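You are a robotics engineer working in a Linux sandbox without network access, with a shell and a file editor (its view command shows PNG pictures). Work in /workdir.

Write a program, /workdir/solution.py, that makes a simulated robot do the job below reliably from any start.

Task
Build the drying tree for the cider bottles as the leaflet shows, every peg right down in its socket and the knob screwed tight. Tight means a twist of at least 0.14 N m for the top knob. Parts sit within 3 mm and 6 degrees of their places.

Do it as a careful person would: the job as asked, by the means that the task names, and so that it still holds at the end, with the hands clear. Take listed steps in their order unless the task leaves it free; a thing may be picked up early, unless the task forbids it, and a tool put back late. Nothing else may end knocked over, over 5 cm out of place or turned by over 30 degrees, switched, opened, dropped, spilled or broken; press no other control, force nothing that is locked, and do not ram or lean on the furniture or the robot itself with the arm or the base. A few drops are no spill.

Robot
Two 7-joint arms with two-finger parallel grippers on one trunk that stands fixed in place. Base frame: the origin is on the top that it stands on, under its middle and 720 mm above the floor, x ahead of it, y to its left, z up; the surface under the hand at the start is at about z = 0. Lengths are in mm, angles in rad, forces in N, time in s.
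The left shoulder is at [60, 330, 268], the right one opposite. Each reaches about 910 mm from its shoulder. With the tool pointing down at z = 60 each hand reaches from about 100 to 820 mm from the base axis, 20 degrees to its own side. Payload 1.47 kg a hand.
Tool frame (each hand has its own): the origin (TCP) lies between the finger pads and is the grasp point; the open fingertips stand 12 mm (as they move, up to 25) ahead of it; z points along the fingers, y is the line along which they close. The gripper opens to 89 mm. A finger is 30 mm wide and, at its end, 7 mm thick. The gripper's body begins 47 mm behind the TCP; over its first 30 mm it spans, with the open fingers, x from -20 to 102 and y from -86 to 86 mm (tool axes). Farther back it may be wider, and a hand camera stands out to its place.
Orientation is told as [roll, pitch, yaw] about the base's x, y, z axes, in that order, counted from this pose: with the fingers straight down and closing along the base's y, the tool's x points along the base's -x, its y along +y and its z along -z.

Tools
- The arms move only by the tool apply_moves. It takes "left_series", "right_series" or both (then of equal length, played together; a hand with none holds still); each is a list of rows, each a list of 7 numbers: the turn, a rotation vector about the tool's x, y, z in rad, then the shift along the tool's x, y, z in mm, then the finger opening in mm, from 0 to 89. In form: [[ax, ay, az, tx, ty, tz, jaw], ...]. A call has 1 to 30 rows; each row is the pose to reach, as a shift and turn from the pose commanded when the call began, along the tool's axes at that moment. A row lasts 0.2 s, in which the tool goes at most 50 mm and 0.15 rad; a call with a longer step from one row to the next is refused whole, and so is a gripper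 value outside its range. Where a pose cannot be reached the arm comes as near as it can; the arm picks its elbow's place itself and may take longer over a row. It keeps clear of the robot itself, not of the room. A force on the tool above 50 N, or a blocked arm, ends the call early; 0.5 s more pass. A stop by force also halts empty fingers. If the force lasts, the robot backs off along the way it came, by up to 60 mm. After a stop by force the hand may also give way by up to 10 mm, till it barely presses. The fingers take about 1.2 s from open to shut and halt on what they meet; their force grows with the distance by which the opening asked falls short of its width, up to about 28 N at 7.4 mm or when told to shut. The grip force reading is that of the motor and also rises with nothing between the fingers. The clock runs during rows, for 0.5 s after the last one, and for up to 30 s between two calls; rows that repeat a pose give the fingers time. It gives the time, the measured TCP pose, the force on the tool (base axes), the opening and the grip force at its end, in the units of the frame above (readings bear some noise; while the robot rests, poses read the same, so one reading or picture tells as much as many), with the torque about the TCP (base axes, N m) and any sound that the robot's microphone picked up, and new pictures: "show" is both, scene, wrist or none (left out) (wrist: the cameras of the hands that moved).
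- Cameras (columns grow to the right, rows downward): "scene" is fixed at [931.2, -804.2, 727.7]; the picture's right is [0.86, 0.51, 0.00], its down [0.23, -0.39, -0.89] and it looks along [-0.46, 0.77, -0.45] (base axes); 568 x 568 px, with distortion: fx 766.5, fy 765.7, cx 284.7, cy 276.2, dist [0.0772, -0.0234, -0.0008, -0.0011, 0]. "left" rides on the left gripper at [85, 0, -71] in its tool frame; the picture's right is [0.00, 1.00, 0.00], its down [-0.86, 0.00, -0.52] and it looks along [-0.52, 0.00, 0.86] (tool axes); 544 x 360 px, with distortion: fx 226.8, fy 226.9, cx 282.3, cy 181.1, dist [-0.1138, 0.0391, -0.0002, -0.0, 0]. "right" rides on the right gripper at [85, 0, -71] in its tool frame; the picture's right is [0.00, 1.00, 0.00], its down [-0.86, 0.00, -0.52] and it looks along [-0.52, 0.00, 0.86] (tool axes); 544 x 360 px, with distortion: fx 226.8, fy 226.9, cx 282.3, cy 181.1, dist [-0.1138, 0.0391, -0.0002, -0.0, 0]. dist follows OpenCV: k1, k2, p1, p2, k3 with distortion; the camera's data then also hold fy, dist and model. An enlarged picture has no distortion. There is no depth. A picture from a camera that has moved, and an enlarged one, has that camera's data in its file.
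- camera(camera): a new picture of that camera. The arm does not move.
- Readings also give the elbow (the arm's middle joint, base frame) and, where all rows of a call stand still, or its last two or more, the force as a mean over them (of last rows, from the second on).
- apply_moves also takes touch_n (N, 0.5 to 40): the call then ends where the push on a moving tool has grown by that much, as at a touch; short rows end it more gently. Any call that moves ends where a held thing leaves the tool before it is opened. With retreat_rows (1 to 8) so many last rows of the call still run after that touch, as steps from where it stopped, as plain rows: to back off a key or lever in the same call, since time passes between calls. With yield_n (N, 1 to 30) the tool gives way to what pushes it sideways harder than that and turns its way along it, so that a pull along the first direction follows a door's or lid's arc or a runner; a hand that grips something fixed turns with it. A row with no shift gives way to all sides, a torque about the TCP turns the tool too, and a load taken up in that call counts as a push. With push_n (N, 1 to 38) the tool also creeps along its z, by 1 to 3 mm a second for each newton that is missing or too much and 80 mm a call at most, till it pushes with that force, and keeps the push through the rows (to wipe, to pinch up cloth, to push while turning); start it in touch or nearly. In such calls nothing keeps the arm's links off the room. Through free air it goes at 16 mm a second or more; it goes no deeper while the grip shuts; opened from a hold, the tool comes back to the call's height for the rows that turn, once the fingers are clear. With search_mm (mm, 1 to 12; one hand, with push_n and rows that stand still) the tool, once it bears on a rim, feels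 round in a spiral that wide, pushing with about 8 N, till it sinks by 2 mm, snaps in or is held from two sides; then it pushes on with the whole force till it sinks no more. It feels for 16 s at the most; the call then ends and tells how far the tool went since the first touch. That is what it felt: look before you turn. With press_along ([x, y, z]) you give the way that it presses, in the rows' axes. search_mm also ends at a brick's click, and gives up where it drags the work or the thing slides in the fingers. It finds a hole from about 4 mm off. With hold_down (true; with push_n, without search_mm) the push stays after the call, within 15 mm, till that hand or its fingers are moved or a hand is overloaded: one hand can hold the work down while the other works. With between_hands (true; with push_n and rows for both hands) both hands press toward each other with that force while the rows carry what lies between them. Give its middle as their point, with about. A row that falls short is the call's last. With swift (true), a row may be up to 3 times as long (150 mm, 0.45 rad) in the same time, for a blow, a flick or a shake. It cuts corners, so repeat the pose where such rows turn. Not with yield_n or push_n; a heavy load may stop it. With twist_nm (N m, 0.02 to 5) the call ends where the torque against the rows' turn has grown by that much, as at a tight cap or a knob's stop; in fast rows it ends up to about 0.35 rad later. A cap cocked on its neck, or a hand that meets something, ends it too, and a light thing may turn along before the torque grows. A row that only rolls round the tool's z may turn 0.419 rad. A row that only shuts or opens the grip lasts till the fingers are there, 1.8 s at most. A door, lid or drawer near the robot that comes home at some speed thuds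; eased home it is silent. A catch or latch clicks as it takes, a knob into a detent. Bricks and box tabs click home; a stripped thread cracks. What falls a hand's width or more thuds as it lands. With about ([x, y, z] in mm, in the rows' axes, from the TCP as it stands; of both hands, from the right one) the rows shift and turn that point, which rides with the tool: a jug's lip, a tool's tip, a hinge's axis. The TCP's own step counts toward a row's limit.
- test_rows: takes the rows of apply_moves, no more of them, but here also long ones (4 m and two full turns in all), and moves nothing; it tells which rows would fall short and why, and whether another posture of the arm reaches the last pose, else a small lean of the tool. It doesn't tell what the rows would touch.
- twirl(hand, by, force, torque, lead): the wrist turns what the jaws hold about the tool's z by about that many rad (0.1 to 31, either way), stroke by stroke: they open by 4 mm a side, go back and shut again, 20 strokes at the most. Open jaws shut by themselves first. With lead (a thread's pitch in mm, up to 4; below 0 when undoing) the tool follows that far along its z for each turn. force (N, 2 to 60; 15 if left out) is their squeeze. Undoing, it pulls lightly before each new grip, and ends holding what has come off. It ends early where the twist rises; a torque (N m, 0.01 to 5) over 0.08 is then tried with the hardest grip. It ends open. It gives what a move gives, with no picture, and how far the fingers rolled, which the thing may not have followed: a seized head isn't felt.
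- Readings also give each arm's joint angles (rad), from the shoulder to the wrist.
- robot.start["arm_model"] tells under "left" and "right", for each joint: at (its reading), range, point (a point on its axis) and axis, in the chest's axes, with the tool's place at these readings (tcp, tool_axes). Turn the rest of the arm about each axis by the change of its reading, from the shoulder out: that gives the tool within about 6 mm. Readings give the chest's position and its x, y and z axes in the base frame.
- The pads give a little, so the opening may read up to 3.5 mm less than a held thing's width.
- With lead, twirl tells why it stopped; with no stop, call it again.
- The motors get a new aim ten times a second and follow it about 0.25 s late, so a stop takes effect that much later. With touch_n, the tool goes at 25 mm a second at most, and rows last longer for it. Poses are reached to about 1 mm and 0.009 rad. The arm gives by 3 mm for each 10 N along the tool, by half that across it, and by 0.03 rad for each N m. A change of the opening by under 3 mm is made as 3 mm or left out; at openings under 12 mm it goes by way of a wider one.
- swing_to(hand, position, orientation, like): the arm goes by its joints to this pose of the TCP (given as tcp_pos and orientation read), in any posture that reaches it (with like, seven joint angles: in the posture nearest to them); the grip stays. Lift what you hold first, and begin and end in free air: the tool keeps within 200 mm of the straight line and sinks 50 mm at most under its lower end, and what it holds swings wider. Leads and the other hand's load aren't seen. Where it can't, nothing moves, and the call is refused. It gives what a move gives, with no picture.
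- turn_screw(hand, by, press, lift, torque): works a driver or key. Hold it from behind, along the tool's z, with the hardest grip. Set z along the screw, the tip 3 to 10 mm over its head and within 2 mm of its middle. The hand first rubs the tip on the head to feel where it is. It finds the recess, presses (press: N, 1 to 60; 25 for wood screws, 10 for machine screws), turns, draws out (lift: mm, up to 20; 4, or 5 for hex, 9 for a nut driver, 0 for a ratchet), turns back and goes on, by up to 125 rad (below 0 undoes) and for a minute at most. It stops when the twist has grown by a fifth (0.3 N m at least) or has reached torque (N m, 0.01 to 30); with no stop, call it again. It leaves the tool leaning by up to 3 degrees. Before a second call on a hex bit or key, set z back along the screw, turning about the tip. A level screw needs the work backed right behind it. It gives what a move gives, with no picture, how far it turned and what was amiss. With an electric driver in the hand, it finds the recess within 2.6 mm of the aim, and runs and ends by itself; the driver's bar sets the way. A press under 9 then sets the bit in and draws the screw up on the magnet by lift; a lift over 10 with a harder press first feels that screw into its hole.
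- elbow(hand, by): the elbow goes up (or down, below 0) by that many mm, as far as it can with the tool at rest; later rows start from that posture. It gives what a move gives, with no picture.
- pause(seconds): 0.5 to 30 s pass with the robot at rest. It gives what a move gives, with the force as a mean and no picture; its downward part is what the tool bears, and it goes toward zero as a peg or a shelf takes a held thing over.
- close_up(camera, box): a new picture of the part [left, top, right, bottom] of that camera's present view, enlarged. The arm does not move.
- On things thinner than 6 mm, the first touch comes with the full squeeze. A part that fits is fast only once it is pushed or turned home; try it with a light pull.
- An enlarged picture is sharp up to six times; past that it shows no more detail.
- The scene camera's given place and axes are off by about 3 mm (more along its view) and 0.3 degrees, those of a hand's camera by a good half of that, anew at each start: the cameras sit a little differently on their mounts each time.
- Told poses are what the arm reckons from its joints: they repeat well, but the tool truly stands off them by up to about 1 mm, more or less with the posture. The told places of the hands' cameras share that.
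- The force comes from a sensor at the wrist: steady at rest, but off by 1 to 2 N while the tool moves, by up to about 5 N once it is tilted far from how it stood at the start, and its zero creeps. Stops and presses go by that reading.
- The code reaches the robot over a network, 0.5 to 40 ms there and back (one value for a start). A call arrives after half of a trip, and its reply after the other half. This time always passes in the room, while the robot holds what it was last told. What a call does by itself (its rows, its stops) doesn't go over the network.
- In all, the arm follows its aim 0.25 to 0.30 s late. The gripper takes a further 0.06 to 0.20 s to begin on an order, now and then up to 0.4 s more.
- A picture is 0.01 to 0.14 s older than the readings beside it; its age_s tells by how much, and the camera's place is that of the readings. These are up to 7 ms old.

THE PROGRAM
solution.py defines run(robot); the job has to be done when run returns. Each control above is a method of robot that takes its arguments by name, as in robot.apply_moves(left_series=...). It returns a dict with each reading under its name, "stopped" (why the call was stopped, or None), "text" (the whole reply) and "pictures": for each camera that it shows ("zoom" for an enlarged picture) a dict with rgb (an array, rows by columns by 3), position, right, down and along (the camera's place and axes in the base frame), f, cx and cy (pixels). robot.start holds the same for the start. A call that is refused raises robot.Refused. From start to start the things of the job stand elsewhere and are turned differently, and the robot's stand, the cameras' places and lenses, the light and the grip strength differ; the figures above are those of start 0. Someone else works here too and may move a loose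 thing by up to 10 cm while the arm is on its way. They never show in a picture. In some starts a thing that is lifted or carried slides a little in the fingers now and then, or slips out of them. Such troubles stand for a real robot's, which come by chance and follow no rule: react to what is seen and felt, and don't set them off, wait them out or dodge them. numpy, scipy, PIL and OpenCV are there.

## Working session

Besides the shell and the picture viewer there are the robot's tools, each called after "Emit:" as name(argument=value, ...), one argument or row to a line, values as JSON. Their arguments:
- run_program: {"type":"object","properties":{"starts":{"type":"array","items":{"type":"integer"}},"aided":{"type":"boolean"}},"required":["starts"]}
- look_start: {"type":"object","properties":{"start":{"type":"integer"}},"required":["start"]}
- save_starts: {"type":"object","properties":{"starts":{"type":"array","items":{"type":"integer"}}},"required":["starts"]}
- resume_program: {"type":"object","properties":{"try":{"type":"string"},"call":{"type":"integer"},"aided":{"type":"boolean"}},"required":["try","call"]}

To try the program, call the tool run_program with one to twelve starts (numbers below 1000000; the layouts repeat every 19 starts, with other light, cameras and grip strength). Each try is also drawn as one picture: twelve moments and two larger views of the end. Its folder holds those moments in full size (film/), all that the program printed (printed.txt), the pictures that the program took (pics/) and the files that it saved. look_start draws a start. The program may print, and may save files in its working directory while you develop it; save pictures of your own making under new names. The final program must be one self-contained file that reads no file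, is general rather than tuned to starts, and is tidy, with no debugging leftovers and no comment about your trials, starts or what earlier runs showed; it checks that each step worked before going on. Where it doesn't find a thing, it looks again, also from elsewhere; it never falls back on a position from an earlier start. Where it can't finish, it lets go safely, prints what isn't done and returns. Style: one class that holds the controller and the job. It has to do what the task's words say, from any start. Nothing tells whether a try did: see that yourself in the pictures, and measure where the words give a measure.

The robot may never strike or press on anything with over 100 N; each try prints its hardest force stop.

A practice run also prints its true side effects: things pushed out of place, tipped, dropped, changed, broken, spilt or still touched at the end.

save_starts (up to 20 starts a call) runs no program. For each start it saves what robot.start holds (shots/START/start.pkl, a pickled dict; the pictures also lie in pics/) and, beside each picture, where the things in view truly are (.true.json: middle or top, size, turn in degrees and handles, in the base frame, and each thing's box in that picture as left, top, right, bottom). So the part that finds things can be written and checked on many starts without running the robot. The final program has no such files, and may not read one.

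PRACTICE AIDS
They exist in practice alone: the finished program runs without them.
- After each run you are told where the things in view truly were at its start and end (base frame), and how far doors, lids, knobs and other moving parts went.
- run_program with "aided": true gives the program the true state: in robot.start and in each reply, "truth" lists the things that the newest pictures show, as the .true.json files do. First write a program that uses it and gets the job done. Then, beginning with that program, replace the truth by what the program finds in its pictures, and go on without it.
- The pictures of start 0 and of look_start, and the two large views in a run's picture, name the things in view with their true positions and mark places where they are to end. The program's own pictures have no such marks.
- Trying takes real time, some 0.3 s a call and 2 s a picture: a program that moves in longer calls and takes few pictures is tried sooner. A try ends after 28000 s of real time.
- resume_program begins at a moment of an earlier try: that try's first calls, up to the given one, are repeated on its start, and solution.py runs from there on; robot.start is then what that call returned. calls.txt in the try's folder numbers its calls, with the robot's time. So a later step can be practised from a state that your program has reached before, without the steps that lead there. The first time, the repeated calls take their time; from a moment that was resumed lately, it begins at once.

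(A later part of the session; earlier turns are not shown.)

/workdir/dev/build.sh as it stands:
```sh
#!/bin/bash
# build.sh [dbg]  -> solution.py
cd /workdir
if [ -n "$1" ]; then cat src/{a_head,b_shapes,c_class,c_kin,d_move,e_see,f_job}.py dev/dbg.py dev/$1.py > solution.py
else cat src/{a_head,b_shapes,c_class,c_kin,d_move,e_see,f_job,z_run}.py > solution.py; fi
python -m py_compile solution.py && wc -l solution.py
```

```bash
cd /workdir && cat src/c_class.py src/c_kin.py src/d_move.py
```

```text
# ---------------------------------------------------------------------- grips

THINGS = ("dish", "red", "green", "knob", "rack 0", "rack 1")
PEGS = [f"peg {i}" for i in range(12)]
NOWHERE = "table", frame(Z * -5000)  # the holder and pose of a part that has not been seen
ROLLS = np.arange(12) * np.pi / 6
TILTS = (0.0, -0.3, 0.3, -0.6, 0.6, -0.8)  # between the tool and a part's axis, for grips that can't be straight
# For each kind of part: the TCP's height on it, its width there and the opening to come with.
GRIPS = {"dish": (48, 42, 70), "red": (95, 42, 89), "green": (95, 42, 89), "knob": (33, 36.7, 70), "peg": (105, 12, 36)}
# For a fallen part: the tilt at which it lies still, and where it may be taken. That is by its column or, failing that,
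# by a socket: the width there, the opening to come with, and poses on the part with z along what is gripped.
FALLEN = {"red": 2.0, "green": 1.92, "knob": np.pi / 2}
TIER_HANDLES = [(42, 64, [frame(Z * height) for height in (70, 85, 105)]),
                (19.5, 33, [ahead(socket_seat(k), SOCKET_DEPTH - 2) for k in range(6)])]
HANDLES = {"red": TIER_HANDLES, "green": TIER_HANDLES, "knob": [(36.7, 59, [frame(Z * 21)])]}
LEANS = np.linspace(-1.05, 1.05, 15)  # of the tool, from the vertical
# What each part goes on, and its pose there.
SEATS = {"red": ("dish", upright(Z * HUB_TOP, SIXTH / 2)), "green": ("red", upright(Z * TIER_H, SIXTH / 2)),
         "knob": ("green", frame(Z * TIER_H))}
# How far above its seat a part first meets what it goes on.
ENTRY = {"red": HEX_H, "green": HEX_H, "knob": STUD_H, "peg": SOCKET_DEPTH}
STROKE = 2.6  # of the wrist on the knob; a longer one would draw the elbow outward
KNOB_TORQUE = 0.22  # N m
DISH_SHIFT = 44.0  # the most that the dish is slid from its place
# Where a hand looks when something is missing.
SURVEY = [(250, -100, 0), (550, 250, 0), (300, 100, 0), (300, 600, 0), (500, -200, 0), (750, 450, 0), (650, 0, 0),
          (250, -450, 0)]
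LOOKOUT = 390.0  # the height of the tool for that, over all that may stand or lie there
VANTAGES = [(-50, 0), (50, 0), (-20, -130), (-20, 130), (0, -260), (0, 260)]  # of the tool from what it looks at


def grip_on(name, tilt, roll=0.0):
    """Pose of the tool that grips a part, in the part's frame. The knob is taken by its flats."""
    at, yaw = Z * GRIPS[kind_of(name)][0], roll + np.pi / 12 * (name == "knob")
    return upright(at, yaw) @ frame(axes=turn(Y * tilt) @ DOWN)


def fallen_grips(name, pose, handle):
    """Tool poses to grip a fallen part by a handle, with the fingers level and clear of the floor."""
    axis, at = (pose @ handle)[:3, 2:].T
    floor = max(0.0, place(pose, SHAPES[name]["body"])[:, 2].min())
    rolls = ROLLS if abs(axis[2]) > 0.99 else ROLLS[::3] if name == "knob" else ROLLS[::6]
    for roll, lean in product(rolls + np.arctan2(axis[1], axis[0]), LEANS):
        tool = ahead(frame(at, turn(Z * roll) @ turn(Y * lean) @ DOWN), -10)
        yield shifted(tool, Z * max(0.0, floor + 3 - place(tool, FINGER_ENDS)[:, 2].min()))


def wanted_grip(name, pose, lean):
    """The tool pose that comes nearest to a straight grip on a part at this pose, leaning so far at the most."""
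    top = pose[:3, 2] + 0.01 * pose[:3, 0]
    axes = turn(Z * np.arctan2(top[1], top[0])) @ turn(Y * min(tilt_of(pose), lean)) @ DOWN
    return ahead(frame(place(pose, Z * GRIPS[kind_of(name)][0]), axes), -15)


def grip_tilt(grip):
    """The tilt of a tool pose against the z of the frame that it is given in."""
    return np.arctan2(grip[2, 0], -grip[2, 2])


def poised(name, seat):
    """Pose of a part that is held ready over its seat, with room for it to have slid to the fingertips."""
    return shifted(ahead(seat, ENTRY[kind_of(name)] + 8), (38 if name in ("red", "green") else 26) * Z)


def palm_on_peg(tilt, roll):
    """Pose of the tool whose palm lies on a peg's top, in the peg's frame."""
    top = (PEG_L - GRIPS["peg"][0]) * np.cos(tilt) + PEG_END_R * abs(np.sin(tilt))
    return ahead(grip_on("peg", tilt, roll), PALM - top)


class BottleTree:
    """The controller and the job. A step that fails raises RuntimeError and is then tried afresh."""

    def __init__(self, robot):
        self.robot, self.state = robot, dict(robot.start)
        self.jaw = dict.fromkeys(HANDS, 89.0)
        self.arms = {hand: self.read_arm(hand) for hand in HANDS}
        self.mount = {camera: np.eye(4) for camera in (*HANDS, "scene")}  # errors of the cameras' told poses
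        self.calibrated = set()  # the cameras for which that is known
        self.lens = {hand: (self.view(hand, robot.start["pictures"][hand]), self.pose(hand)) for hand in HANDS}
        self.missing = list(THINGS)
        # Each part's holder (the table, a hand or another part) and its pose on that holder.
        self.parts = dict.fromkeys(THINGS, NOWHERE)
        self.parts.update({peg: (f"rack {i // 6}", frame(RACK_HOLES[i % 6])) for i, peg in enumerate(PEGS)})
        self.ground = {}  # where each part was last seen on the table
        self.leaflet = []  # its hull, once it has been seen
        self.upset = False  # once something has fallen, a missing tier or knob may lie anyhow
        self.fallen = set()  # those that are not known to stand on the table
        self.circled = []  # where they have been looked for
        self.at_work = None
        self.width = self.opening = None  # of what that hand has reached for, and of the fingers as they came
        self.way_out = None  # the free pose from which the hand at work went in
        self.shunned = []  # such poses from which something went wrong
        self.proud = None  # a peg in its socket that may not be right down yet
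        self.parks = {hand: self.parking(hand) for hand in HANDS}
        self.dice = np.random.default_rng(0)

    # ------------------------------------------------------------------ where things are

    def where(self, name):
        if name == "table":
            return np.eye(4)
        if name in HANDS:
            return self.pose(name)
        holder, local = self.parts[name]
        return self.where(holder) @ local

    def note(self, name, pose, holder=None):
        holder = holder or self.parts[name][0]
        self.parts[name] = holder, inverse(self.where(holder)) @ pose

    def lowest(self, name):
        """The part at the bottom of the stack that this one is in."""
        holder = self.parts[name][0]
        return self.lowest(holder) if holder in self.parts else name

    def on(self, holder):
        return [name for name in self.parts if self.parts[name][0] == holder]

    def capsules(self, which, skip):
        """The hulls or the solids of all parts but those to skip."""
        return [capsule for name in self.parts if name not in skip
                for capsule in placed(self.where(name), shape_of(name)[which])]

    def bench(self):
        """A pose between the racks, with its x across their line, toward the side where the tiers stood."""
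        a, b, *tiers = (self.ground[name][:3, 3] * (1, 1, 0) for name in ("rack 0", "rack 1", "red", "green"))
        front = np.cross(Z, b - a)
        front *= np.sign(front @ (sum(tiers) - 2 * a))
        return upright((a + b) / 2, np.arctan2(front[1], front[0]))

    def clear_ground(self):
        """Strips of table, from the dish to the other parts, on which nothing unknown stands.

        For fallen parts more room is needed, so the bench's front, away from the leaflet, is then added.
        """
        if "dish" not in self.ground:
            return []
        dish = self.ground["dish"][:3, 3] * (1, 1, 0)
        strips = [(dish, dish, 130)] + [
            (dish, point * (1, 1, 0), 60) for name, pose in self.ground.items()
            for point in place(pose, RACK_HOLES if kind_of(name) == "rack" else [(0, 0, 0)])]
        if self.upset and all(name in self.ground for name in THINGS):
            strips += placed(self.bench(), [((220, -390, 0), (220, 390, 0), 220)])
        return strips

    # ------------------------------------------------------------------ arm model

    def read_arm(self, hand):
        """Joint axes and a hull of balls for one arm, in the base frame at its first readings."""
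        model = self.robot.start["arm_model"][hand]
        chest = frame(self.state["chest position"], np.array(self.state["chest axes"]).T)
        point, axis = place(chest, model["point"]), unit(np.array(model["axis"]) @ chest[:3, :3].T)
        tool = chest @ frame(model["tcp"], Rotation.from_matrix(np.transpose(model["tool_axes"])).as_matrix())
        shoulder, elbow, wrist, side = point[0], point[3], point[5], np.sign(axis[0, 2])
        bend, plate = wrist + axis[4] * ((elbow - wrist) @ axis[4]), 80 * side * axis  # the joints' side plates
        chains = [(0, shoulder * (1, 1, 0), shoulder, 50, 6),
                  (2, shoulder + plate[1], shoulder + plate[1] + 0.37 * (point[2] - shoulder), 52, 3),
                  (3, (shoulder + point[2]) / 2, point[2], 54, 3),
                  (4, elbow + 0.4 * plate[3], elbow - plate[3], 50, 3),
                  (4, bend - plate[3], (3 * bend + wrist) / 4 - plate[3], 48, 2),
                  (4, bend, (bend + wrist) / 2, 50, 4),
                  (5, (bend + 2 * wrist) / 3 - 0.7 * plate[5], wrist - 1.1 * plate[5], 42, 3),
                  (5, wrist - 30 * axis[5], wrist + 30 * axis[5], 50, 2)]
        balls = [(link, p, r) for link, a, b, r, n in chains for p in np.linspace(a, b, n)]
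        return dict(at=np.array(model["at"]), limits=np.array(model["range"]), point=point, axis=axis,
                    tool=tool, side=side, link=np.array([b[0] for b in balls]),
                    centre=np.array([b[1] for b in balls]), radius=np.array([b[2] for b in balls], float))

    def links(self, hand, joints):
        """For n postures: how each link has moved from the model's posture, n x 8 x 4 x 4."""
        arm = self.arms[hand]
        angles = np.atleast_2d(joints) - arm["at"]
        moved = np.tile(np.eye(4), (len(angles), 8, 1, 1))
        for i in range(7):
            step = np.tile(np.eye(4), (len(angles), 1, 1))
            step[:, :3, :3] = turn(angles[:, i, None] * arm["axis"][i])
            step[:, :3, 3] = arm["point"][i] - step[:, :3, :3] @ arm["point"][i]
            moved[:, i + 1] = moved[:, i] @ step
        return moved

    def tool_at(self, hand, joints):
        return self.links(hand, joints)[:, 7] @ self.arms[hand]["tool"]

    def solve(self, hand, poses, joints, rounds=25):
        """Postures near the given ones that reach the poses, and which of them do."""
        arm, joints = self.arms[hand], np.array(joints, float)
        for _ in range(rounds):
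            moved = self.links(hand, joints)
            tool = moved[:, 7] @ arm["tool"]
            spin = Rotation.from_matrix(poses[:, :3, :3] @ tool[:, :3, :3].transpose(0, 2, 1)).as_rotvec()
            miss = np.hstack([(poses[:, :3, 3] - tool[:, :3, 3]) / 300, spin])
            axis = np.einsum("nkij,kj->nki", moved[:, :7, :3, :3], arm["axis"])
            point = np.einsum("nkij,kj->nki", moved[:, :7, :3, :3], arm["point"]) + moved[:, :7, :3, 3]
            jacobian = np.concatenate([np.cross(axis, tool[:, None, :3, 3] - point) / 300, axis], 2)
            inner = jacobian.transpose(0, 2, 1) @ jacobian + 2e-3 * np.eye(6)
            step = (jacobian @ np.linalg.solve(inner, miss[..., None]))[..., 0]
            joints += step / np.maximum(1, np.abs(step).max(1, keepdims=True) / 0.5)
            joints[:, :6] = np.clip(joints[:, :6], *arm["limits"][:6].T)
        return joints, np.linalg.norm(miss, axis=1) < 3e-3

    def hull(self, hand, joints, loaded=True):
        """Centres (n x m x 3) and radii of the balls round the arm, the hand, its fingers and its load."""
        arm, jaw, moved = self.arms[hand], self.jaw[hand], self.links(hand, joints)
        load = [capsule for name in self.on(hand) if loaded
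                for capsule in placed(self.parts[name][1], shape_of(name)["hull"])]
        if self.on(hand):
            jaw = self.state[hand + "_grip_width"]
        carried = np.array(HAND_BALLS + [ball for side in (-1, 1) for ball in (
            (0, side * (46 + 0.3 * jaw), -35 - 0.3 * jaw, 15), (0, side * (16 + jaw / 2), -22, 18),
            (-8, side * (6 + jaw / 2), 14 - jaw / 8, 12), (8, side * (6 + jaw / 2), 14 - jaw / 8, 12))] + [
            (*p, r + 2) for a, b, r in load for p in np.linspace(a, b, int(np.linalg.norm(b - a) / 22) + 2)], float)
        moved = moved[:, np.r_[arm["link"], np.full(len(carried), 7)]]
        centre = np.vstack([arm["centre"], place(arm["tool"], carried[:, :3])])
        return (np.einsum("nkij,kj->nki", moved[..., :3, :3], centre) + moved[..., :3, 3],
                np.r_[arm["radius"], carried[:, 3]])

    def balls(self, hand, joints=None):
        """The hull of an arm as capsules."""
        centres, radii = self.hull(hand, self.joints(hand) if joints is None else joints)
        return [(p, p, r) for centre in centres for p, r in zip(centre, radii)]

    def parking(self, hand):
        """Postures of an arm that is parked high on its own side, with its shoulder turned in several ways."""
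        arm, swivels = self.arms[hand], np.array([0, -1, 1, -2, 2, 2.6, -2.6])
        bearing = -arm["side"] * np.pi / 4
        pose = upright(arm["point"][0] * (1, 1, 0), bearing) @ frame((340, 0, 420), turn(Z * np.pi) @ DOWN)
        joints = np.tile([0, -0.3, 0, 1.9, 0, 1.6, 0], (len(swivels), 1))
        joints[:, 0], joints[:, 2] = arm["side"] * bearing + swivels, -swivels
        joints, reached = self.solve(hand, np.tile(pose, (len(swivels), 1, 1)), joints)
        centre, radius = self.hull(hand, joints, False)
        room = (gap_to_capsules(centre, MAST + self.leaflet) - radius)[:, COLUMN:].min(1)
        return joints[reached & (room >= min(20, room.max()))]

    def clearance(self, hand, joints, working=None, alone=False):
        """Least room round the arm in each posture.

        The part it is working on doesn't count, and the fingers then need less room. Alone, the other
        arm is taken to be parked in the way that suits best.
        """
        centre, radius = self.hull(hand, joints, not working)
        other = HANDS[hand == "left"]

        def room_from(capsules, first):
            return (gap_to_capsules(centre[:, first:], capsules) - radius[first:]).min(1)

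        arms = [self.balls(other, park)[:FOREARM] for park in self.parks[other]] if alone else [self.balls(other)]
        apart = np.max([room_from(arm, COLUMN) for arm in arms], 0) - SELF_MARGIN
        folded = np.linalg.norm(centre[:, HAND:, None] - centre[:, None, :ELBOW], axis=3) - radius[:ELBOW]
        folded = (folded.min(2) - radius[HAND:]).min(1) - SELF_MARGIN
        above = self.room_over_table(centre) - radius
        room = gap_to_capsules(centre, self.capsules("hull", [working, *self.on(hand)])) - radius
        upper = np.minimum(2.5 * (room[:, COLUMN:ELBOW].min(1) - 5), 3 * (above[:, UPPER_ARM:ELBOW].min(1) + 10))
        room = np.minimum(room, above)
        if working:
            room[:, HAND + len(HAND_BALLS):] *= 3
        return np.min([apart, folded, upper, room[:, ELBOW:].min(1), room_from(MAST + self.leaflet, COLUMN)], 0)

    def room_over_table(self, points):
        """Room above the table. Away from the parts, where the leaflet may lean, it counts as filled."""
        height, aside = points[..., 2], gap_to_capsules(points * (1, 1, 0), self.clear_ground())
        return np.minimum(height, np.maximum(height - 280, 0.5 * height - 0.87 * aside + 25))

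    def strain(self, hand, joints):
        """Cost of postures: near a limit, with a straight wrist or elbow, or with the elbow swung out."""
        arm = self.arms[hand]
        spare = np.minimum(joints - arm["limits"][:, 0], arm["limits"][:, 1] - joints)
        cost = (np.maximum(0, 0.6 - spare) ** 2).sum(1) * 12 + NO_WAY * (spare.min(1) < 0.1)
        cost += 12 * np.maximum(0, 0.6 - joints[:, 5]) ** 2 + 12 * np.maximum(0, 0.8 - joints[:, 3]) ** 2
        return cost + 0.4 * joints[:, 2] ** 2 + 0.3 * joints[:, 4] ** 2 + 0.05 * joints[:, 6] ** 2

    def postures(self, hand, courses, working=None, alone=False):
        """For each course (a few poses passed in turn): its best postures and their cost."""
        arm, courses = self.arms[hand], np.array(courses)
        swivels = (-0.9, -0.4, 0, 0.4, 0.9)
        poses = np.repeat(courses, len(swivels), 0)
        wrist = poses[:, 0, :3, 3] - 240 * poses[:, 0, :3, 2] - arm["point"][0]
        bearing, swivel = np.arctan2(wrist[:, 1], wrist[:, 0]), np.tile(swivels, len(courses))
        joints = np.tile([0, 0, 0, 1.7, 0, 1.3, 0], (len(poses), 1))
        joints[:, 0], joints[:, 2] = arm["side"] * (bearing + swivel), -arm["side"] * swivel
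        joints[:, 6] = wrap(arm["side"] * (bearing - np.arctan2(poses[:, 0, 1, 0], poses[:, 0, 0, 0])))
        cost, passed = np.zeros(len(poses)), []
        for i in range(poses.shape[1]):
            joints, reached = self.solve(hand, poses[:, i], joints, 10 if i else 20)
            if i == 0:
                joints[:, 6] = wrap(joints[:, 6])
            room = self.clearance(hand, joints, working if i else None, alone)
            cramped = (np.maximum(0, 45 - room) / 20) ** 2 + (np.clip(18 - room, 0, 18) / 4) ** 2
            cost = np.maximum(cost, self.strain(hand, joints) + cramped + NO_WAY * (~reached | (room < 4)))
            passed.append(joints)
        for pose in self.shunned:
            cost += 30 * (np.linalg.norm((poses[:, 0] - pose) * (1, 1, 1, 0.005), axis=(1, 2)) < 0.25)
        best = np.arange(len(courses)) * len(swivels) + cost.reshape(-1, len(swivels)).argmin(1)
        return np.stack(passed, 1)[best], cost[best]

    # ------------------------------------------------------------------ moving

    def call(self, control, **arguments):
        reply = getattr(self.robot, control)(**arguments)
        self.state.update(reply)
        return reply

    def pose(self, hand):
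        axes = Rotation.from_euler("xyz", self.state[hand + "_orientation"]).as_matrix() @ DOWN
        return frame(self.state[hand + "_tcp_pos"], axes)

    def joints(self, hand):
        return np.array(self.state[hand + "_joint angles"])

    def line(self, hand, goal, pace=30.0, settle=1, **options):
        """Goes straight to the goal at pace mm a row. Returns why it stopped early, or None."""
        step = inverse(self.pose(hand)) @ goal
        shift, spin = step[:3, 3], Rotation.from_matrix(step[:3, :3]).as_rotvec()
        count = int(np.clip(np.ceil(max(np.linalg.norm(shift) / pace, np.linalg.norm(spin) / 0.12)), 1, 30 - settle))
        shares = [*np.arange(1, count + 1) / count] + [1.0] * settle
        rows = [[*(share * spin).tolist(), *(share * shift).tolist(), float(self.jaw[hand])] for share in shares]
        stopped = self.call("apply_moves", **{hand + "_series": rows}, **options)["stopped"]
        self.check_load(hand)
        return stopped

    def move(self, hand, goal, **options):
        """A straight move that has to get there. An arm that had given under a load takes a second go."""
        stopped = self.line(hand, goal, **options)
        if not stopped and distance(self.pose(hand), goal) > 2.5:
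            stopped = self.line(hand, goal, **options)
        if stopped or distance(self.pose(hand), goal) > 8:
            raise RuntimeError(f"the {hand} hand did not get through ({stopped or 'out of reach'})")

    def set_jaw(self, hand, opening):
        """Opens or shuts the fingers and returns their opening."""
        self.jaw[hand] = opening
        self.call("apply_moves", **{hand + "_series": [[0.0] * 6 + [float(opening)]] * 2})
        return self.state[hand + "_grip_width"]

    def route(self, hand, goal):
        """Postures to pass on a short, low way to the goal posture with room all along it, or None."""
        start, limits = self.joints(hand), self.arms[hand]["limits"]
        ends = self.clearance(hand, np.array([start, goal]))
        shares = np.linspace(0, 1, 13)[:, None]

        def flaws(routes):
            legs = routes[:, :-1, None] * (1 - shares) + routes[:, 1:, None] * shares
            ways = legs.reshape(len(routes), -1, 7)
            room = self.clearance(hand, ways.reshape(-1, 7)).reshape(ways.shape[:2])
            gone = np.cumsum(np.linalg.norm(np.diff(ways, axis=1, prepend=ways[:, :1]), axis=2), 1)
            wanted = np.minimum(35, np.minimum(ends[0] - 4 + 25 * gone, ends[1] - 4 + 25 * (gone[:, -1:] - gone)))
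            return np.maximum(0, wanted - room).max(1) + 0.5 * gone[:, -1], (wanted - room).max(1)

        def raised(joints, heights):
            tools = np.array([shifted(self.tool_at(hand, joints)[0], up * Z) for up in heights])
            return [joints, *self.solve(hand, tools, np.tile(joints, (len(tools), 1)), 8)[0]]

        vias = product(raised(start, (40, 80, 120, 160, 200, 250)), raised(goal, (50, 120)))
        routes, best_cost = np.array([[start, *pair, goal] for pair in vias]), np.inf
        for _ in range(10):
            cost, lack = flaws(routes)
            if cost.min() < best_cost:
                best, best_cost, best_lack = routes[cost.argmin()], cost.min(), lack[cost.argmin()]
            if best_lack <= 0:
                break
            routes = np.repeat(best[None], 24, 0)
            spread = self.dice.uniform(0.1, 1, (24, 1, 1)) * (0.4, 0.4, 0.2, 0.4, 0.3, 0.4, 0.5)
            routes[:, 1:3] += spread * (self.dice.normal(size=(24, 1, 7)) + 0.6 * self.dice.normal(size=(24, 2, 7)))
            routes[:, 1:3] = np.clip(routes[:, 1:3], limits[:, 0] + 0.15, limits[:, 1] - 0.15)
        return [via for via in best[1:3] if (via != start).any() and (via != goal).any()] if best_lack < 12 else None

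    def swing(self, hand, goal, joints, splits=3):
        """Goes by the joints to a posture; a way that the robot finds too curved is taken in halves."""
        angles = Rotation.from_matrix(goal[:3, :3] @ DOWN).as_euler("xyz")
        try:
            stopped = self.call("swing_to", hand=hand, position=goal[:3, 3].tolist(), orientation=angles.tolist(),
                                like=joints.tolist())["stopped"]
        except self.robot.Refused as refusal:
            if not splits:
                raise RuntimeError(f"the {hand} arm can't swing there ({refusal})") from refusal
            half = (self.joints(hand) + joints) / 2
            self.swing(hand, self.tool_at(hand, half)[0], half, splits - 1)
            self.swing(hand, goal, joints, splits - 1)
        else:
            self.check_load(hand)
            if stopped:
                raise RuntimeError(f"the {hand} arm was stopped ({stopped})")

    def travel(self, hand, courses, joints, cost):
        """Takes the hand through free air to the start of the cheapest course it finds a way to."""
        cost = cost + 0.1 * np.linalg.norm(joints[:, 0] - self.joints(hand), axis=1)
        for i in np.argsort(cost)[:4]:
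            route = self.route(hand, joints[i, 0]) if cost[i] < NO_WAY else None
            if route is not None:
                for via in route:
                    self.swing(hand, self.tool_at(hand, via)[0], via)
                self.swing(hand, courses[i][0], joints[i, 0])
                return i
        raise RuntimeError(f"the {hand} arm finds no free way")

    def make_way(self, hand, others):
        """Parks an arm, with its shoulder turned clear of the other arm's balls."""
        parks = self.parks[hand]
        centre, radius = self.hull(hand, np.vstack([parks, self.joints(hand)]))
        room = np.minimum((gap_to_capsules(centre, others) - radius)[:, COLUMN:].min(1), 55)
        if self.at_work == hand or room[-1] < room.max() - 5:
            cost = 2 * abs(parks[:, 2]) - room[:-1] + 2 * NO_WAY * (self.clearance(hand, parks) < 20)
            self.travel(hand, self.tool_at(hand, parks)[:, None], parks[:, None], cost)

    def approach(self, hand, courses, working=None, extra=0.0):
        """Takes the hand to the start of the best of the courses and returns which that is."""
        joints, cost = self.postures(hand, courses, working, alone=True)
        if cost.min() < NO_WAY:
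            self.way_out = None
            self.make_way(HANDS[hand == "left"], self.balls(hand, joints[(cost + extra).argmin()]))
            self.at_work = hand
            joints, cost = self.postures(hand, courses, working)
        chosen = self.travel(hand, courses, joints, cost + extra)
        self.way_out = courses[chosen][0]
        return chosen
```

```bash
cd /workdir && export OMP_NUM_THREADS=1 && (timeout 570 python dev/t_plan.py 2 3 4 5 6 8 9 > tmp/planA.txt 2>&1 & timeout 570 python dev/t_plan.py 10 11 12 14 15 16 17 > tmp/planB.txt 2>&1; wait); cut -c1-220 tmp/planA.txt tmp/planB.txt
```

```text
The tree is built.
2 66s 395 99 leaf 48 sh 99 Lred L10/-0.3 p-0.3 R4 L2 L7 L0 L1 Lgreen Lknob L8/-0.3 p-0.3 R5 L9 L6 L11 L3 C
The tree is built.
3 73s 391 95 leaf 58 sh 99 Lred R1 [12] L7 R2 L10 L9 L6 Lgreen Lknob R5/0.3 p0.3 R0 L8 R4 L11 R3 C
The tree is built.
4 79s 393 97 leaf 70 sh 99 Lred R5/0.3 p0.3 L11 R1 L9 L4 L8 Lgreen Lknob L2/0.3 p0.3 L0 R3 L10 L6 L7 C
The tree is built.
5 85s 411 104 leaf 63 sh 99 Lred L0/-0.3 R2/-0.3 p0.3 L10 R3 L8 L9 Lgreen Lknob/0.3 Lknob R4 L1 R5 L7 L11 L6 C
The tree is built.
6 78s 403 107 leaf 62 sh 99 Lred L0/-0.3 p-0.3 R4 L10 L7 L11 L2 Lgreen Lknob L8 R3 L1 R5 L9 L6 C
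The tree is built.
8 78s 398 102 leaf 55 sh 99 Lred L2 L9 R4 L6 L1 L0 Lgreen Lknob R3 L10 R5 L8 L7 L11 C
The tree is built.
9 77s 404 97 leaf 73 sh 99 Lred R3 L10 L7 L0 L2 L8 Lgreen Lknob/0.3 Lknob R4 R5 L11 L1 L9 L6 C
The tree is built.
10 78s 413 106 leaf 49 sh 99 Lred L0/-0.3 p-0.3 L10/0.3 p0.3 R2 L7 R5 L11 Lgreen Lknob/0.3 Lknob L8/0.3 L1 R3 L9 R4 L6 C
The tree is built.
11 73s 396 100 leaf 71 sh 99 Lred L10 R4 L8 L1 L2 L6 Lgreen Lknob L0/-0.3 p-0.3 L3 R5 L11 L9 L7 C
The tree is built.
12 82s 397 101 leaf 51 sh 96 Lred R3 L0 L9 L6 R5 L1 Lgreen Lknob L10/0.3 p0.3 R4 L7 L2 L11 L8 C
The tree is built.
14 84s 408 101 leaf 47 sh 99 Lred R4 L10 R3 L7 L0 L6 Lgreen Lknob/0.3 Lknob L2/-0.3 p0.3 L9 R1 L11 R5 L8 C
The tree is built.
15 82s 398 91 leaf 61 sh 99 Lred L6/-0.3 p-0.3 R5 L10 L9 L1 L8 Lgreen Lknob/0.3 Lknob L2/-0.3 p-0.3 R4 L7 L11 L0 L3 C
The tree is built.
16 78s 408 112 leaf 57 sh 99 Lred L10/0.3 L7 R4 L9 L1 L8 Lgreen Lknob R2 R3 L0 R5 L11 L6 C
The tree is built.
17 71s 400 104 leaf 43 sh 99 Lred L1/0.3 R4 L10 L7 L2 L6 Lgreen Lknob L9/0.3 L11 R5 L0 L3 L8 C
```

```bash
cd /workdir && export OMP_NUM_THREADS=1 && (timeout 400 python dev/t_plan.py 18 0,20,-50,25 > tmp/planA.txt 2>&1 & timeout 400 python dev/t_plan.py 0,40,-55,30 13,50,-10,10 > tmp/planB.txt 2>&1; wait); cut -c1-260 tmp/planA.txt tmp/planB.txt; dev/build.sh full
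```

```text
The tree is built.
18 65s 401 105 leaf 39 sh 99 Lred L8/0.3 R3/-0.3 p0.3 L7 L11 L6 L10 Lgreen Lknob L0/0.3 p0.3 R4 L2 R5 L1 L9 C
The tree is built.
0,20,-50,25 72s 401 94 leaf 14 sh 71 Rdish Rred R7/-0.6 p0.6 R9/-0.6 p-0.6 L6 L1 L11 L0 Lgreen Lknob R5 L8 L10 L3 L2 C R4/-0.3 p-0.3
The tree is built.
0,40,-55,30 71s 408 101 leaf 30 sh 14 Rdish Rred R7/-0.6 [13] p-0.8 R5 p-0.3 L10 L8 L9 L11 Lgreen Lknob R2/-0.3 p-0.3 L6/-0.3 p-0.3 L1 L4 L3 L0 C
The tree is built.
13,50,-10,10 74s 405 98 leaf 21 sh 52 Rdish Rred L6/-0.3 p-0.6 R4/-0.3 p-0.3 L8 L9 L1 L0 Lgreen Lknob L7 L11 R5 L10 L3 C R2/-0.3 p-0.3
1779 solution.py
```

Emit:
run_program(
  starts=[260,279,190,209],
  aided=true,
)

```text
start 260: the program ran to its end; ended at 844 s after 449 calls; force stops 0; side effects: none; picture: runs/043_start260/film.png
truly, at the start (base frame, mm): drip dish middle [257.0, 291.0, 35.0], turned -90.0 degrees; red tier middle [464.0, 33.0, 68.0], turned 18.0 degrees; green tier middle [483.0, 465.0, 63.0], turned 91.0 degrees; bottle peg middle [258.0, -56.0, 66.0], turned 106.0 degrees; bottle peg middle [244.0, -6.0, 66.0], turned 106.0 degrees; bottle peg middle [230.0, 44.0, 66.0], turned 106.0 degrees; bottle peg middle [208.0, -70.0, 66.0], turned 106.0 degrees; bottle peg middle [194.0, -20.0, 66.0], turned 106.0 degrees; bottle peg middle [180.0, 31.0, 66.0], turned 106.0 degrees; bottle peg middle [249.0, 483.0, 66.0], turned 86.0 degrees; bottle peg middle [252.0, 535.0, 66.0], turned 86.0 degrees; bottle peg middle [256.0, 587.0, 66.0], turned 86.0 degrees; bottle peg middle [197.0, 486.0, 66.0], turned 86.0 degrees; bottle peg middle [201.0, 538.0, 66.0], turned 86.0 degrees; bottle peg middle [204.0, 590.0, 66.0], turned 86.0 degrees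; top knob middle [464.0, 570.0, 18.0], turned 101.0 degrees
truly, at the end (base frame, mm): drip dish middle [301.0, 276.0, 35.0], turned -91.0 degrees; red tier middle [301.0, 276.0, 118.0], turned 29.0 degrees; green tier middle [301.0, 276.0, 228.0], turned 59.0 degrees; bottle peg middle [336.0, 332.0, 235.0], turned -167.0 degrees; bottle peg middle [244.0, 246.0, 121.0], turned 94.0 degrees; bottle peg middle [245.0, 308.0, 121.0], turned 6.0 degrees; bottle peg middle [367.0, 274.0, 235.0], turned 136.0 degrees; bottle peg middle [300.0, 212.0, 121.0], turned 124.0 degrees; bottle peg middle [235.0, 277.0, 235.0], turned 71.0 degrees; bottle peg middle [270.0, 333.0, 236.0], turned 55.0 degrees; bottle peg middle [332.0, 219.0, 236.0], turned -9.0 degrees; bottle peg middle [356.0, 243.0, 121.0], turned 4.0 degrees; bottle peg middle [302.0, 341.0, 121.0], turned 54.0 degrees; bottle peg middle [357.0, 307.0, 121.0], turned 29.0 degrees; bottle peg middle [267.0, 221.0, 236.0], turned -24.0 degrees; top knob middle [301.0, 276.0, 298.0], turned 149.0 degrees
The tree is built.
calls 449 t 844.4 cpu 96

start 279: the program ran to its end; ended at 729 s after 365 calls; force stops 0; side effects: none; picture: runs/043_start279/film.png
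truly, at the start (base frame, mm): drip dish middle [258.0, 290.0, 35.0], turned -90.0 degrees; red tier middle [464.0, 33.0, 68.0], turned 18.0 degrees; green tier middle [483.0, 465.0, 63.0], turned 91.0 degrees; bottle peg middle [258.0, -56.0, 66.0], turned 106.0 degrees; bottle peg middle [244.0, -6.0, 66.0], turned 106.0 degrees; bottle peg middle [230.0, 44.0, 66.0], turned 106.0 degrees; bottle peg middle [208.0, -70.0, 66.0], turned 106.0 degrees; bottle peg middle [194.0, -20.0, 66.0], turned 106.0 degrees; bottle peg middle [180.0, 30.0, 66.0], turned 106.0 degrees; bottle peg middle [249.0, 483.0, 66.0], turned 86.0 degrees; bottle peg middle [253.0, 535.0, 66.0], turned 86.0 degrees; bottle peg middle [256.0, 587.0, 66.0], turned 86.0 degrees; bottle peg middle [197.0, 486.0, 66.0], turned 86.0 degrees; bottle peg middle [201.0, 538.0, 66.0], turned 86.0 degrees; bottle peg middle [204.0, 590.0, 66.0], turned 86.0 degrees; top knob middle [465.0, 569.0, 18.0], turned 101.0 degrees
truly, at the end (base frame, mm): drip dish middle [302.0, 275.0, 35.0], turned -91.0 degrees; red tier middle [302.0, 275.0, 118.0], turned 25.0 degrees; green tier middle [302.0, 274.0, 228.0], turned 52.0 degrees; bottle peg middle [276.0, 335.0, 235.0], turned -151.0 degrees; bottle peg middle [296.0, 210.0, 121.0], turned 84.0 degrees; bottle peg middle [230.0, 45.0, 66.0], turned 106.0 degrees; bottle peg middle [262.0, 222.0, 235.0], turned 129.0 degrees; bottle peg middle [194.0, -19.0, 66.0], turned 106.0 degrees; bottle peg middle [243.0, 247.0, 121.0], turned 91.0 degrees; bottle peg middle [249.0, 311.0, 121.0], turned 146.0 degrees; bottle peg middle [360.0, 302.0, 121.0], turned 25.0 degrees; bottle peg middle [491.0, 432.0, 6.0], turned 76.0 degrees; bottle peg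 middle [354.0, 238.0, 121.0], turned 0.0 degrees; bottle peg middle [307.0, 339.0, 121.0], turned 87.0 degrees; bottle peg middle [366.0, 266.0, 236.0], turned 57.0 degrees; top knob middle [302.0, 274.0, 298.0], turned 173.0 degrees
Setback: the peg 1 slipped out of the left hand
Setback: a peg has been dropped
Setback: a peg has been dropped
Setback: a peg has been dropped
Setback: a peg has been dropped
Setback: a peg has been dropped
Setback: a peg has been dropped
Setback: a peg has been dropped
Not done: the green tier's pegs, centring the tiers, any peg beside a shoulder, parking the hands
calls 365 t 729.0 cpu 78

start 190: the program ran to its end; ended at 821 s after 421 calls; force stops 0; side effects: none; picture: runs/043_start190/film.png
truly, at the start (base frame, mm): drip dish middle [292.0, 221.0, 35.0], turned 170.0 degrees; red tier middle [390.0, -150.0, 68.0], turned 82.0 degrees; green tier middle [291.0, 670.0, 63.0], turned -170.0 degrees; bottle peg middle [239.0, -95.0, 66.0], turned 77.0 degrees; bottle peg middle [251.0, -44.0, 66.0], turned 77.0 degrees; bottle peg middle [263.0, 6.0, 66.0], turned 77.0 degrees; bottle peg middle [188.0, -83.0, 66.0], turned 77.0 degrees; bottle peg middle [200.0, -33.0, 66.0], turned 77.0 degrees; bottle peg middle [212.0, 18.0, 66.0], turned 77.0 degrees; bottle peg middle [313.0, 406.0, 66.0], turned 87.0 degrees; bottle peg middle [316.0, 458.0, 66.0], turned 87.0 degrees; bottle peg middle [318.0, 509.0, 66.0], turned 87.0 degrees; bottle peg middle [261.0, 408.0, 66.0], turned 87.0 degrees; bottle peg middle [264.0, 460.0, 66.0], turned 87.0 degrees; bottle peg middle [266.0, 512.0, 66.0], turned 87.0 degrees; top knob middle [439.0, 601.0, 18.0], turned 54.0 degrees
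truly, at the end (base frame, mm): drip dish middle [292.0, 221.0, 35.0], turned 170.0 degrees; red tier middle [292.0, 221.0, 118.0], turned 109.0 degrees; green tier middle [292.0, 221.0, 228.0], turned 139.0 degrees; bottle peg middle [250.0, 172.0, 121.0], turned 49.0 degrees; bottle peg middle [355.0, 209.0, 121.0], turned 79.0 degrees; bottle peg middle [279.0, 157.0, 235.0], turned 76.0 degrees; bottle peg middle [341.0, 178.0, 235.0], turned 104.0 degrees; bottle peg middle [354.0, 243.0, 235.0], turned 135.0 degrees; bottle peg middle [242.0, 264.0, 235.0], turned -143.0 degrees; bottle peg middle [304.0, 285.0, 236.0], turned 115.0 degrees; bottle peg middle [334.0, 270.0, 121.0], turned 86.0 degrees; bottle peg middle [230.0, 200.0, 236.0], turned -48.0 degrees; bottle peg middle [229.0, 233.0, 121.0], turned -126.0 degrees; bottle peg middle [313.0, 160.0, 121.0], turned 19.0 degrees; bottle peg middle [271.0, 282.0, 121.0], turned 74.0 degrees; top knob middle [292.0, 221.0, 298.0], turned 140.0 degrees
Setback: the peg 6 is not where it was
The tree is built.
calls 421 t 821.0 cpu 108

start 209: the program ran to its end; ended at 1004 s after 501 calls; force stops 0; side effects: none; picture: runs/043_start209/film.png
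truly, at the start (base frame, mm): drip dish middle [292.0, 221.0, 35.0], turned 170.0 degrees; red tier middle [390.0, -150.0, 68.0], turned 82.0 degrees; green tier middle [291.0, 669.0, 63.0], turned -170.0 degrees; bottle peg middle [239.0, -95.0, 66.0], turned 77.0 degrees; bottle peg middle [251.0, -45.0, 66.0], turned 77.0 degrees; bottle peg middle [263.0, 6.0, 66.0], turned 77.0 degrees; bottle peg middle [188.0, -83.0, 66.0], turned 77.0 degrees; bottle peg middle [200.0, -33.0, 66.0], turned 77.0 degrees; bottle peg middle [212.0, 18.0, 66.0], turned 77.0 degrees; bottle peg middle [313.0, 405.0, 66.0], turned 87.0 degrees; bottle peg middle [316.0, 457.0, 66.0], turned 87.0 degrees; bottle peg middle [318.0, 509.0, 66.0], turned 87.0 degrees; bottle peg middle [261.0, 408.0, 66.0], turned 87.0 degrees; bottle peg middle [264.0, 460.0, 66.0], turned 87.0 degrees; bottle peg middle [267.0, 512.0, 66.0], turned 87.0 degrees; top knob middle [440.0, 601.0, 18.0], turned 54.0 degrees
truly, at the end (base frame, mm): drip dish middle [292.0, 221.0, 35.0], turned 170.0 degrees; red tier middle [292.0, 221.0, 118.0], turned -70.0 degrees; green tier middle [292.0, 220.0, 228.0], turned 80.0 degrees; bottle peg middle [342.0, 178.0, 235.0], turned 102.0 degrees; bottle peg middle [333.0, 270.0, 121.0], turned 151.0 degrees; bottle peg middle [353.0, 244.0, 235.0], turned 117.0 degrees; bottle peg middle [355.0, 209.0, 121.0], turned 134.0 degrees; bottle peg middle [304.0, 285.0, 235.0], turned -173.0 degrees; bottle peg middle [230.0, 197.0, 235.0], turned 116.0 degrees; bottle peg middle [228.0, 232.0, 121.0], turned 137.0 degrees; bottle peg middle [250.0, 171.0, 121.0], turned -15.0 degrees; bottle peg middle [281.0, 157.0, 236.0], turned -11.0 degrees; bottle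 peg middle [242.0, 262.0, 236.0], turned 74.0 degrees; bottle peg middle [314.0, 160.0, 121.0], turned -35.0 degrees; bottle peg middle [270.0, 281.0, 121.0], turned 76.0 degrees; top knob middle [292.0, 220.0, 298.0], turned 51.0 degrees
Setback: the red is not where it was
Setback: the red slipped out of the right hand
The tree is built.
calls 501 t 1004.4 cpu 174
```

```bash
cd /workdir && ls runs/043_start279 | head -30; grep -c . runs/043_start279/log.txt; for r in 260 279 190 209; do echo == $r; grep -E "FAIL|leant|blocked" runs/043_start$r/log.txt | cut -c1-260 | head; done; cat dev/sk.sh; cat dev/dbg.py
```

```text
calls.txt
case070_load.pkl
case072_load.pkl
case092_load.pkl
case112_load.pkl
case135_load.pkl
case159_load.pkl
case181_load.pkl
case203_load.pkl
case224_load.pkl
case244_load.pkl
case292_load.pkl
case294_load.pkl
case315_load.pkl
case336_load.pkl
film
film.png
log.txt
pics
printed.txt
solution.py
state000.pkl
state056.pkl
state077.pkl
state097.pkl
state117.pkl
state140.pkl
state164.pkl
state186.pkl
state208.pkl
561
== 260
== 279
355 FAIL in bring: the peg 1 slipped out of the left hand
355 FAIL in put_peg: the peg 1 slipped out of the left hand
357 FAIL in put_peg: a peg has been dropped
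358 FAIL in put_peg: a peg has been dropped
359 FAIL in put_peg: a peg has been dropped
360 FAIL in put_peg: a peg has been dropped
361 FAIL in put_peg: a peg has been dropped
362 FAIL in put_peg: a peg has been dropped
363 FAIL in put_peg: a peg has been dropped
== 190
92 FAIL in fetch: the peg 6 is not where it was
92 FAIL in put_peg: the peg 6 is not where it was
  339 701.7 swing l  [173.6, 186.5, 473.9] [-0.68, 0.117, 1.635] F [0.1, 0.4, 0.1] w 12.2 27.8 ['the left upper arm leant on something, up to 22 N'] [ 1.56 -1.06  0.14  2.25 -0.6   1.88 -0.04]
  340 702.9 swing l  [184.5, 190.8, 328.4] [-0.62, -0.007, 1.836] F [-0.1, 0.2, 0.2] w 12.2 27.6 ['the left upper arm leant on something, up to 26 N'] [ 1.55 -1.09  0.07  2.62 -0.54  1.77  0.21]
  341 703.8 apply l  [184.4, 191.3, 329.5] [-0.613, -0.007, 1.838] F [0.1, 0.4, 0.1] w 12.2 27.5 ['the left upper arm leant on something, up to 26 N'] [ 1.55 -1.1   0.07  2.62 -0.53  1.77  0.21]
  343 705.2 apply l  [185.2, 190.4, 302.6] [-0.609, 0.002, 1.838] F [0.0, 0.5, 0.1] w 12.2 28.2 ['the left upper arm leant on something, up to 35 N', 'hardest press of base, trunk or arm so far: 34 N'] [ 1.55 -1.13  0.07  2.71 -0.53  1.72  0.24]
  344 710.7 apply l {'touch_n': 16} [207.1, 195.8, 273.0] [-0.616, 0.005, 1.839] F [-0.7, 0.3, 0.9] w 12.2 28.7 ['the left upper arm leant on something, up to 38 N', 'hardest press of base, trunk or arm so far: 38 N', 'stopped in row 25 (left hand): TOUCH'] [ 
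  345 712.2 apply l  [206.2, 196.3, 271.7] [-0.618, 0.002, 1.841] F [0.0, 0.2, 0.1] w 35.5 0.0 ['the left upper arm leant on something, up to 32 N', 'hardest press of base, trunk or arm so far: 38 N'] [ 1.53 -1.18  0.01  2.82 -0.59  1.65  0.23]
  346 713.6 apply l  [158.5, 183.5, 341.6] [-0.616, 0.005, 1.84] F [0.0, 0.2, 0.1] w 35.5 0.1 ['the left upper arm leant on something, up to 31 N', 'hardest press of base, trunk or arm so far: 38 N'] [ 1.55 -1.05  0.15  2.56 -0.46  1.8   0.25]
== 209
46 FAIL in fetch: the red is not where it was
46 FAIL in take: the red is not where it was
46 FAIL in put_tier: the red is not where it was
61 FAIL in bring: the red slipped out of the right hand
61 FAIL in put_tier: the red slipped out of the right hand
#!/bin/bash
# skeleton of a log: sk.sh RUN [from] [to]
grep -v -E '^  [0-9]+ [0-9.]+ (apply|swing)|^  travel' /workdir/runs/$1/log.txt | cut -c1-${4:-190} | sed -n "${2:-1},${3:-400}p"


import pickle, time, os
LOG = open('log.txt', 'w')
np.set_printoptions(suppress=True, precision=2, linewidth=220)
def log(*a): print(*a, file=LOG, flush=True)
TRUE = {'dish': 'drip dish', 'red': 'red tier', 'green': 'green tier', 'knob': 'top knob', 'peg': 'bottle peg'}
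KEYS = ('width', 'opening', 'jaw', 'parks', 'leaflet', 'calibrated', 'mount', 'missing', 'parts', 'ground', 'at_work', 'proud', 'way_out', 'shunned', 'upset', 'fallen', 'circled')
class Halt(Exception): pass
class D(BottleTree):
    n = 0; views = 0; keep = True; halt_on_slip = False
    def __init__(s, robot, state=None):
        if 'left' not in robot.start['pictures'] or 'right' not in robot.start['pictures']:
            robot.start['pictures'] = {h: robot.camera(camera=h)['pictures'][h] for h in HANDS}
        BottleTree.__init__(s, robot)
        if state: s.calibrated = set(HANDS); s.__dict__.update(pickle.load(open('/workdir/runs/' + state, 'rb')))
    def dump(s): pickle.dump({k: getattr(s, k) for k in KEYS if hasattr(s, k)}, open(f'state{s.n:03d}.pkl', 'wb'))
    def call(s, control, **a):
        s.n += 1
        try: r = BottleTree.call(s, control, **a)
        except s.robot.Refused as e: log(s.n, 'REFUSED', control, str(e)[:300]); s.n -= 0; raise
        h = a.get('hand') or ('left' if 'left_series' in a else 'right')
        if control not in ('camera', 'close_up'):
            extra = [l.replace('the force on the tool changed by as much as was asked', 'TOUCH').split('; the commanded pose')[0] for l in r['text'].split('\n') if l and not l.startswith(('left', 'right', 'chest', 't:'))]
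            log(f'  {s.n}', r['t'], control[:5], h[0], {k: v for k, v in a.items() if 'series' not in k and k not in ('hand', 'like', 'orientation', 'position', 'press_along', 'lead', 'force', 'torque')} or '',
                r[h + '_tcp_pos'], r[h + '_orientation'], 'F', r[h + '_contact_force'], 'w', r[h + '_grip_width'], r[h + '_grasp_force'], str(extra)[:400] if extra else '',
                *((s.joints(h), r['stopped']) if control == 'twirl' else (s.joints(h),) if control == 'swing_to' or extra else ()))
        return r
    def truth(s): return [(t['name'], t['centre'], t['yaw'], t['tilt']) for t in s.state.get('truth') or []]
    def err(s, name):
        k = kind_of(name); T = [t for t in s.state.get('truth') or [] if t['name'] == TRUE.get(k)]
        if not T: return ''
        mid = {'dish': 35, 'red': 67.5, 'green': 62.5, 'knob': 18, 'peg': 60}[k]; p = s.where(name); c = place(p, Z * mid)
        t = min(T, key=lambda t: np.linalg.norm(c - t['centre']))
        y = '' if k == 'peg' else '%.1f' % np.degrees(wrap(yaw_of(p) - np.radians(t['yaw'] + 30 * (k == 'dish')), SIXTH / (1 + (k == 'knob'))))
        return f"err {c - t['centre']} yaw {y} tilt {np.degrees(tilt_of(p)):.1f}/{t['tilt']}"
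    def save(s, view, name, form=None):
        if not s.keep: return
        s.views += 1
        im = (view['image'] * 255).astype(np.uint8); im = cv2.resize(im, None, fx=2, fy=2, interpolation=cv2.INTER_CUBIC)
        pts = outline(s.screened(view, name), form or shape_of(name), s.where(name))[0]
        for u in project(view, pts): cv2.circle(im, tuple(int(x) for x in np.round((u + .5) * 2 - .5)), 1, (255, 255, 0), -1)
        cv2.imwrite(f'v{s.n:03d}_{name.replace(" ", "")}.jpg', im[..., ::-1], [cv2.IMWRITE_JPEG_QUALITY, 80])
    def case(s, view, name, kind):
        v = dict(view, image=cv2.imencode('.png', np.round(view['image'] * 255).astype(np.uint8))[1])
        pickle.dump(dict(view=v, name=name, state={k: x for k, x in s.state.items() if k not in ('pictures', 'text', 'arm_model')}, **{k: getattr(s, k) for k in KEYS if hasattr(s, k)}, arms=s.arms), open(f'case{s.n:03d}_{kind}.pkl', 'wb'))
    def measure(s, view, name, span=14.0, form=None):
        old = s.where(name); ok = BottleTree.measure(s, view, name, span, form); p = s.where(name)
        if not ok: s.case(view, name, 'miss')
        log(f'  {s.n} measure', name, ok, 'share %.2f' % SHARES[-1], p[:3, 3], 'yaw %.1f' % np.degrees(yaw_of(p)), 'moved', p[:3, 3] - old[:3, 3], s.err(name)); s.save(view, name, form); return ok
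    def measure_lean(s, view, peg):
        r = BottleTree.measure_lean(s, view, peg); log(f'  {s.n} lean', peg, 'share %.2f' % SHARES[-1], s.err(peg)); s.save(view, peg); return r
    def measure_load(s, view, hand):
        name = s.on(hand)[0]; s.case(view, name, 'load'); old = s.parts[name][1]; ok = BottleTree.measure_load(s, view, hand); d = s.parts[name][1] @ inverse(old)
        log(f'  {s.n} load', name, ok, 'shares', np.array(SHARES[-2:]), 'slid', d[:3, 3], np.degrees(Rotation.from_matrix(d[:3, :3]).as_rotvec()), s.err(name)); s.save(view, name); return ok
    def sits(s, hand, peg):
        r = BottleTree.sits(s, hand, peg); log(f'  {s.n} sits', r, 'share %.2f' % SHARES[-1], s.err(peg))
        if not r: s.case(s.last_zoom, peg, 'out')
        return r
    def zoom(s, *a, **k): s.last_zoom = BottleTree.zoom(s, *a, **k); return s.last_zoom
    def travel(s, hand, courses, joints, cost):
        i = BottleTree.travel(s, hand, courses, joints, cost); log('  travel', hand, 'cost %.1f' % cost[i], 'posture off', abs(s.joints(hand) - joints[i, 0]).max().round(2)); return i
    def check_load(s, hand):
        held = s.on(hand); parts = dict(s.parts)
        try: BottleTree.check_load(s, hand)
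        except RuntimeError as e:
            log(s.n, 'SLIP', e, s.state['text'][-300:]); after, s.parts = s.parts, parts; s.dump(); s.parts = after
            if s.halt_on_slip:
                s.call('pause', seconds=2)
                for c in ('scene', *HANDS): s.call('camera', camera=c); log('  truth', c, s.truth())
                raise Halt(f'{e} at call {s.n - 4}')
            raise
SHARES = []
_fit = fit
def fit(*a):
    r = _fit(*a); SHARES.append(r[1]); return r
_fl = fit_leaflet
def fit_leaflet(view, bench):
    p = _fl(view, bench); log('  leaflet share %.2f' % max(SHARES[-15:]), None if p is None else (p[:3, 3], np.degrees(yaw_of(p)))); return p
_dp = densest_point
def densest_point(views, kind, near):
    p = _dp(views, kind, near); log('  densest', kind, near, p); return p
_ff = fit_fallen; NF = [0]
def fit_fallen(views, kind, near, dice):
    p, share = _ff(views, kind, near, dice); NF[0] += 1; log('  fit_fallen', NF[0], kind, near, 'share %.2f' % share, p[:3, 3], 'tilt %.0f' % np.degrees(tilt_of(p))); ims = []
    for v in views:
        im = (v['image'] * 255).astype(np.uint8)
        for u in project(v, outline(v, SHAPES[kind], p)[0]): cv2.circle(im, tuple(int(x) for x in np.round(u)), 1, (255, 255, 0), -1)
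        ims.append(cv2.resize(im, (544, 360)))
    cv2.imwrite(f'fall{NF[0]:02d}_{kind}.jpg', np.hstack(ims)[..., ::-1])
    pickle.dump(dict(views=[dict(v, image=cv2.imencode('.png', np.round(v['image'] * 255).astype(np.uint8))[1]) for v in views], kind=kind, near=near, pose=p, share=share), open(f'fall{NF[0]:02d}_{kind}.pkl', 'wb'))
    return p, share
def _wrap(name):
    f = getattr(BottleTree, name)
    def g(s, *a, **k):
        if name == 'find' and not s.missing: return
        log(f'{s.n} t={s.state["t"]} {name}', *[x for x in a if not isinstance(x, np.ndarray) and not isinstance(x, list)])
        if name in ('put_tier', 'put_peg', 'put_knob', 'centre_tiers', 'press_home', 'pick_up', 'find', 'set_down'): s.dump()
        try: r = f(s, *a, **k)
        except RuntimeError as e: log(f'{s.n} FAIL in {name}:', e); raise
        if name == 'calibrate': log('mount', s.mount[a[0]][:3, 3], 1e3 * Rotation.from_matrix(s.mount[a[0]][:3, :3]).as_rotvec())
        if name == 'circle': log('  circle', r, s.where(a[0])[:3, 3], s.err(a[0]), s.fallen)
        if name == 'push_down': log('  short %.1f' % r)
        if name == 'centre_tiers': log('  twists', np.degrees([s.twist_of('red'), s.twist_of('green')]), s.truth()[:3])
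        return r
    setattr(D, name, g)
for _n in 'make_room circle pick_up take find calibrate inspect put_tier put_peg put_knob fetch bring push_down release set_down press_home tighten centre_tiers back_out'.split(): _wrap(_n)
```

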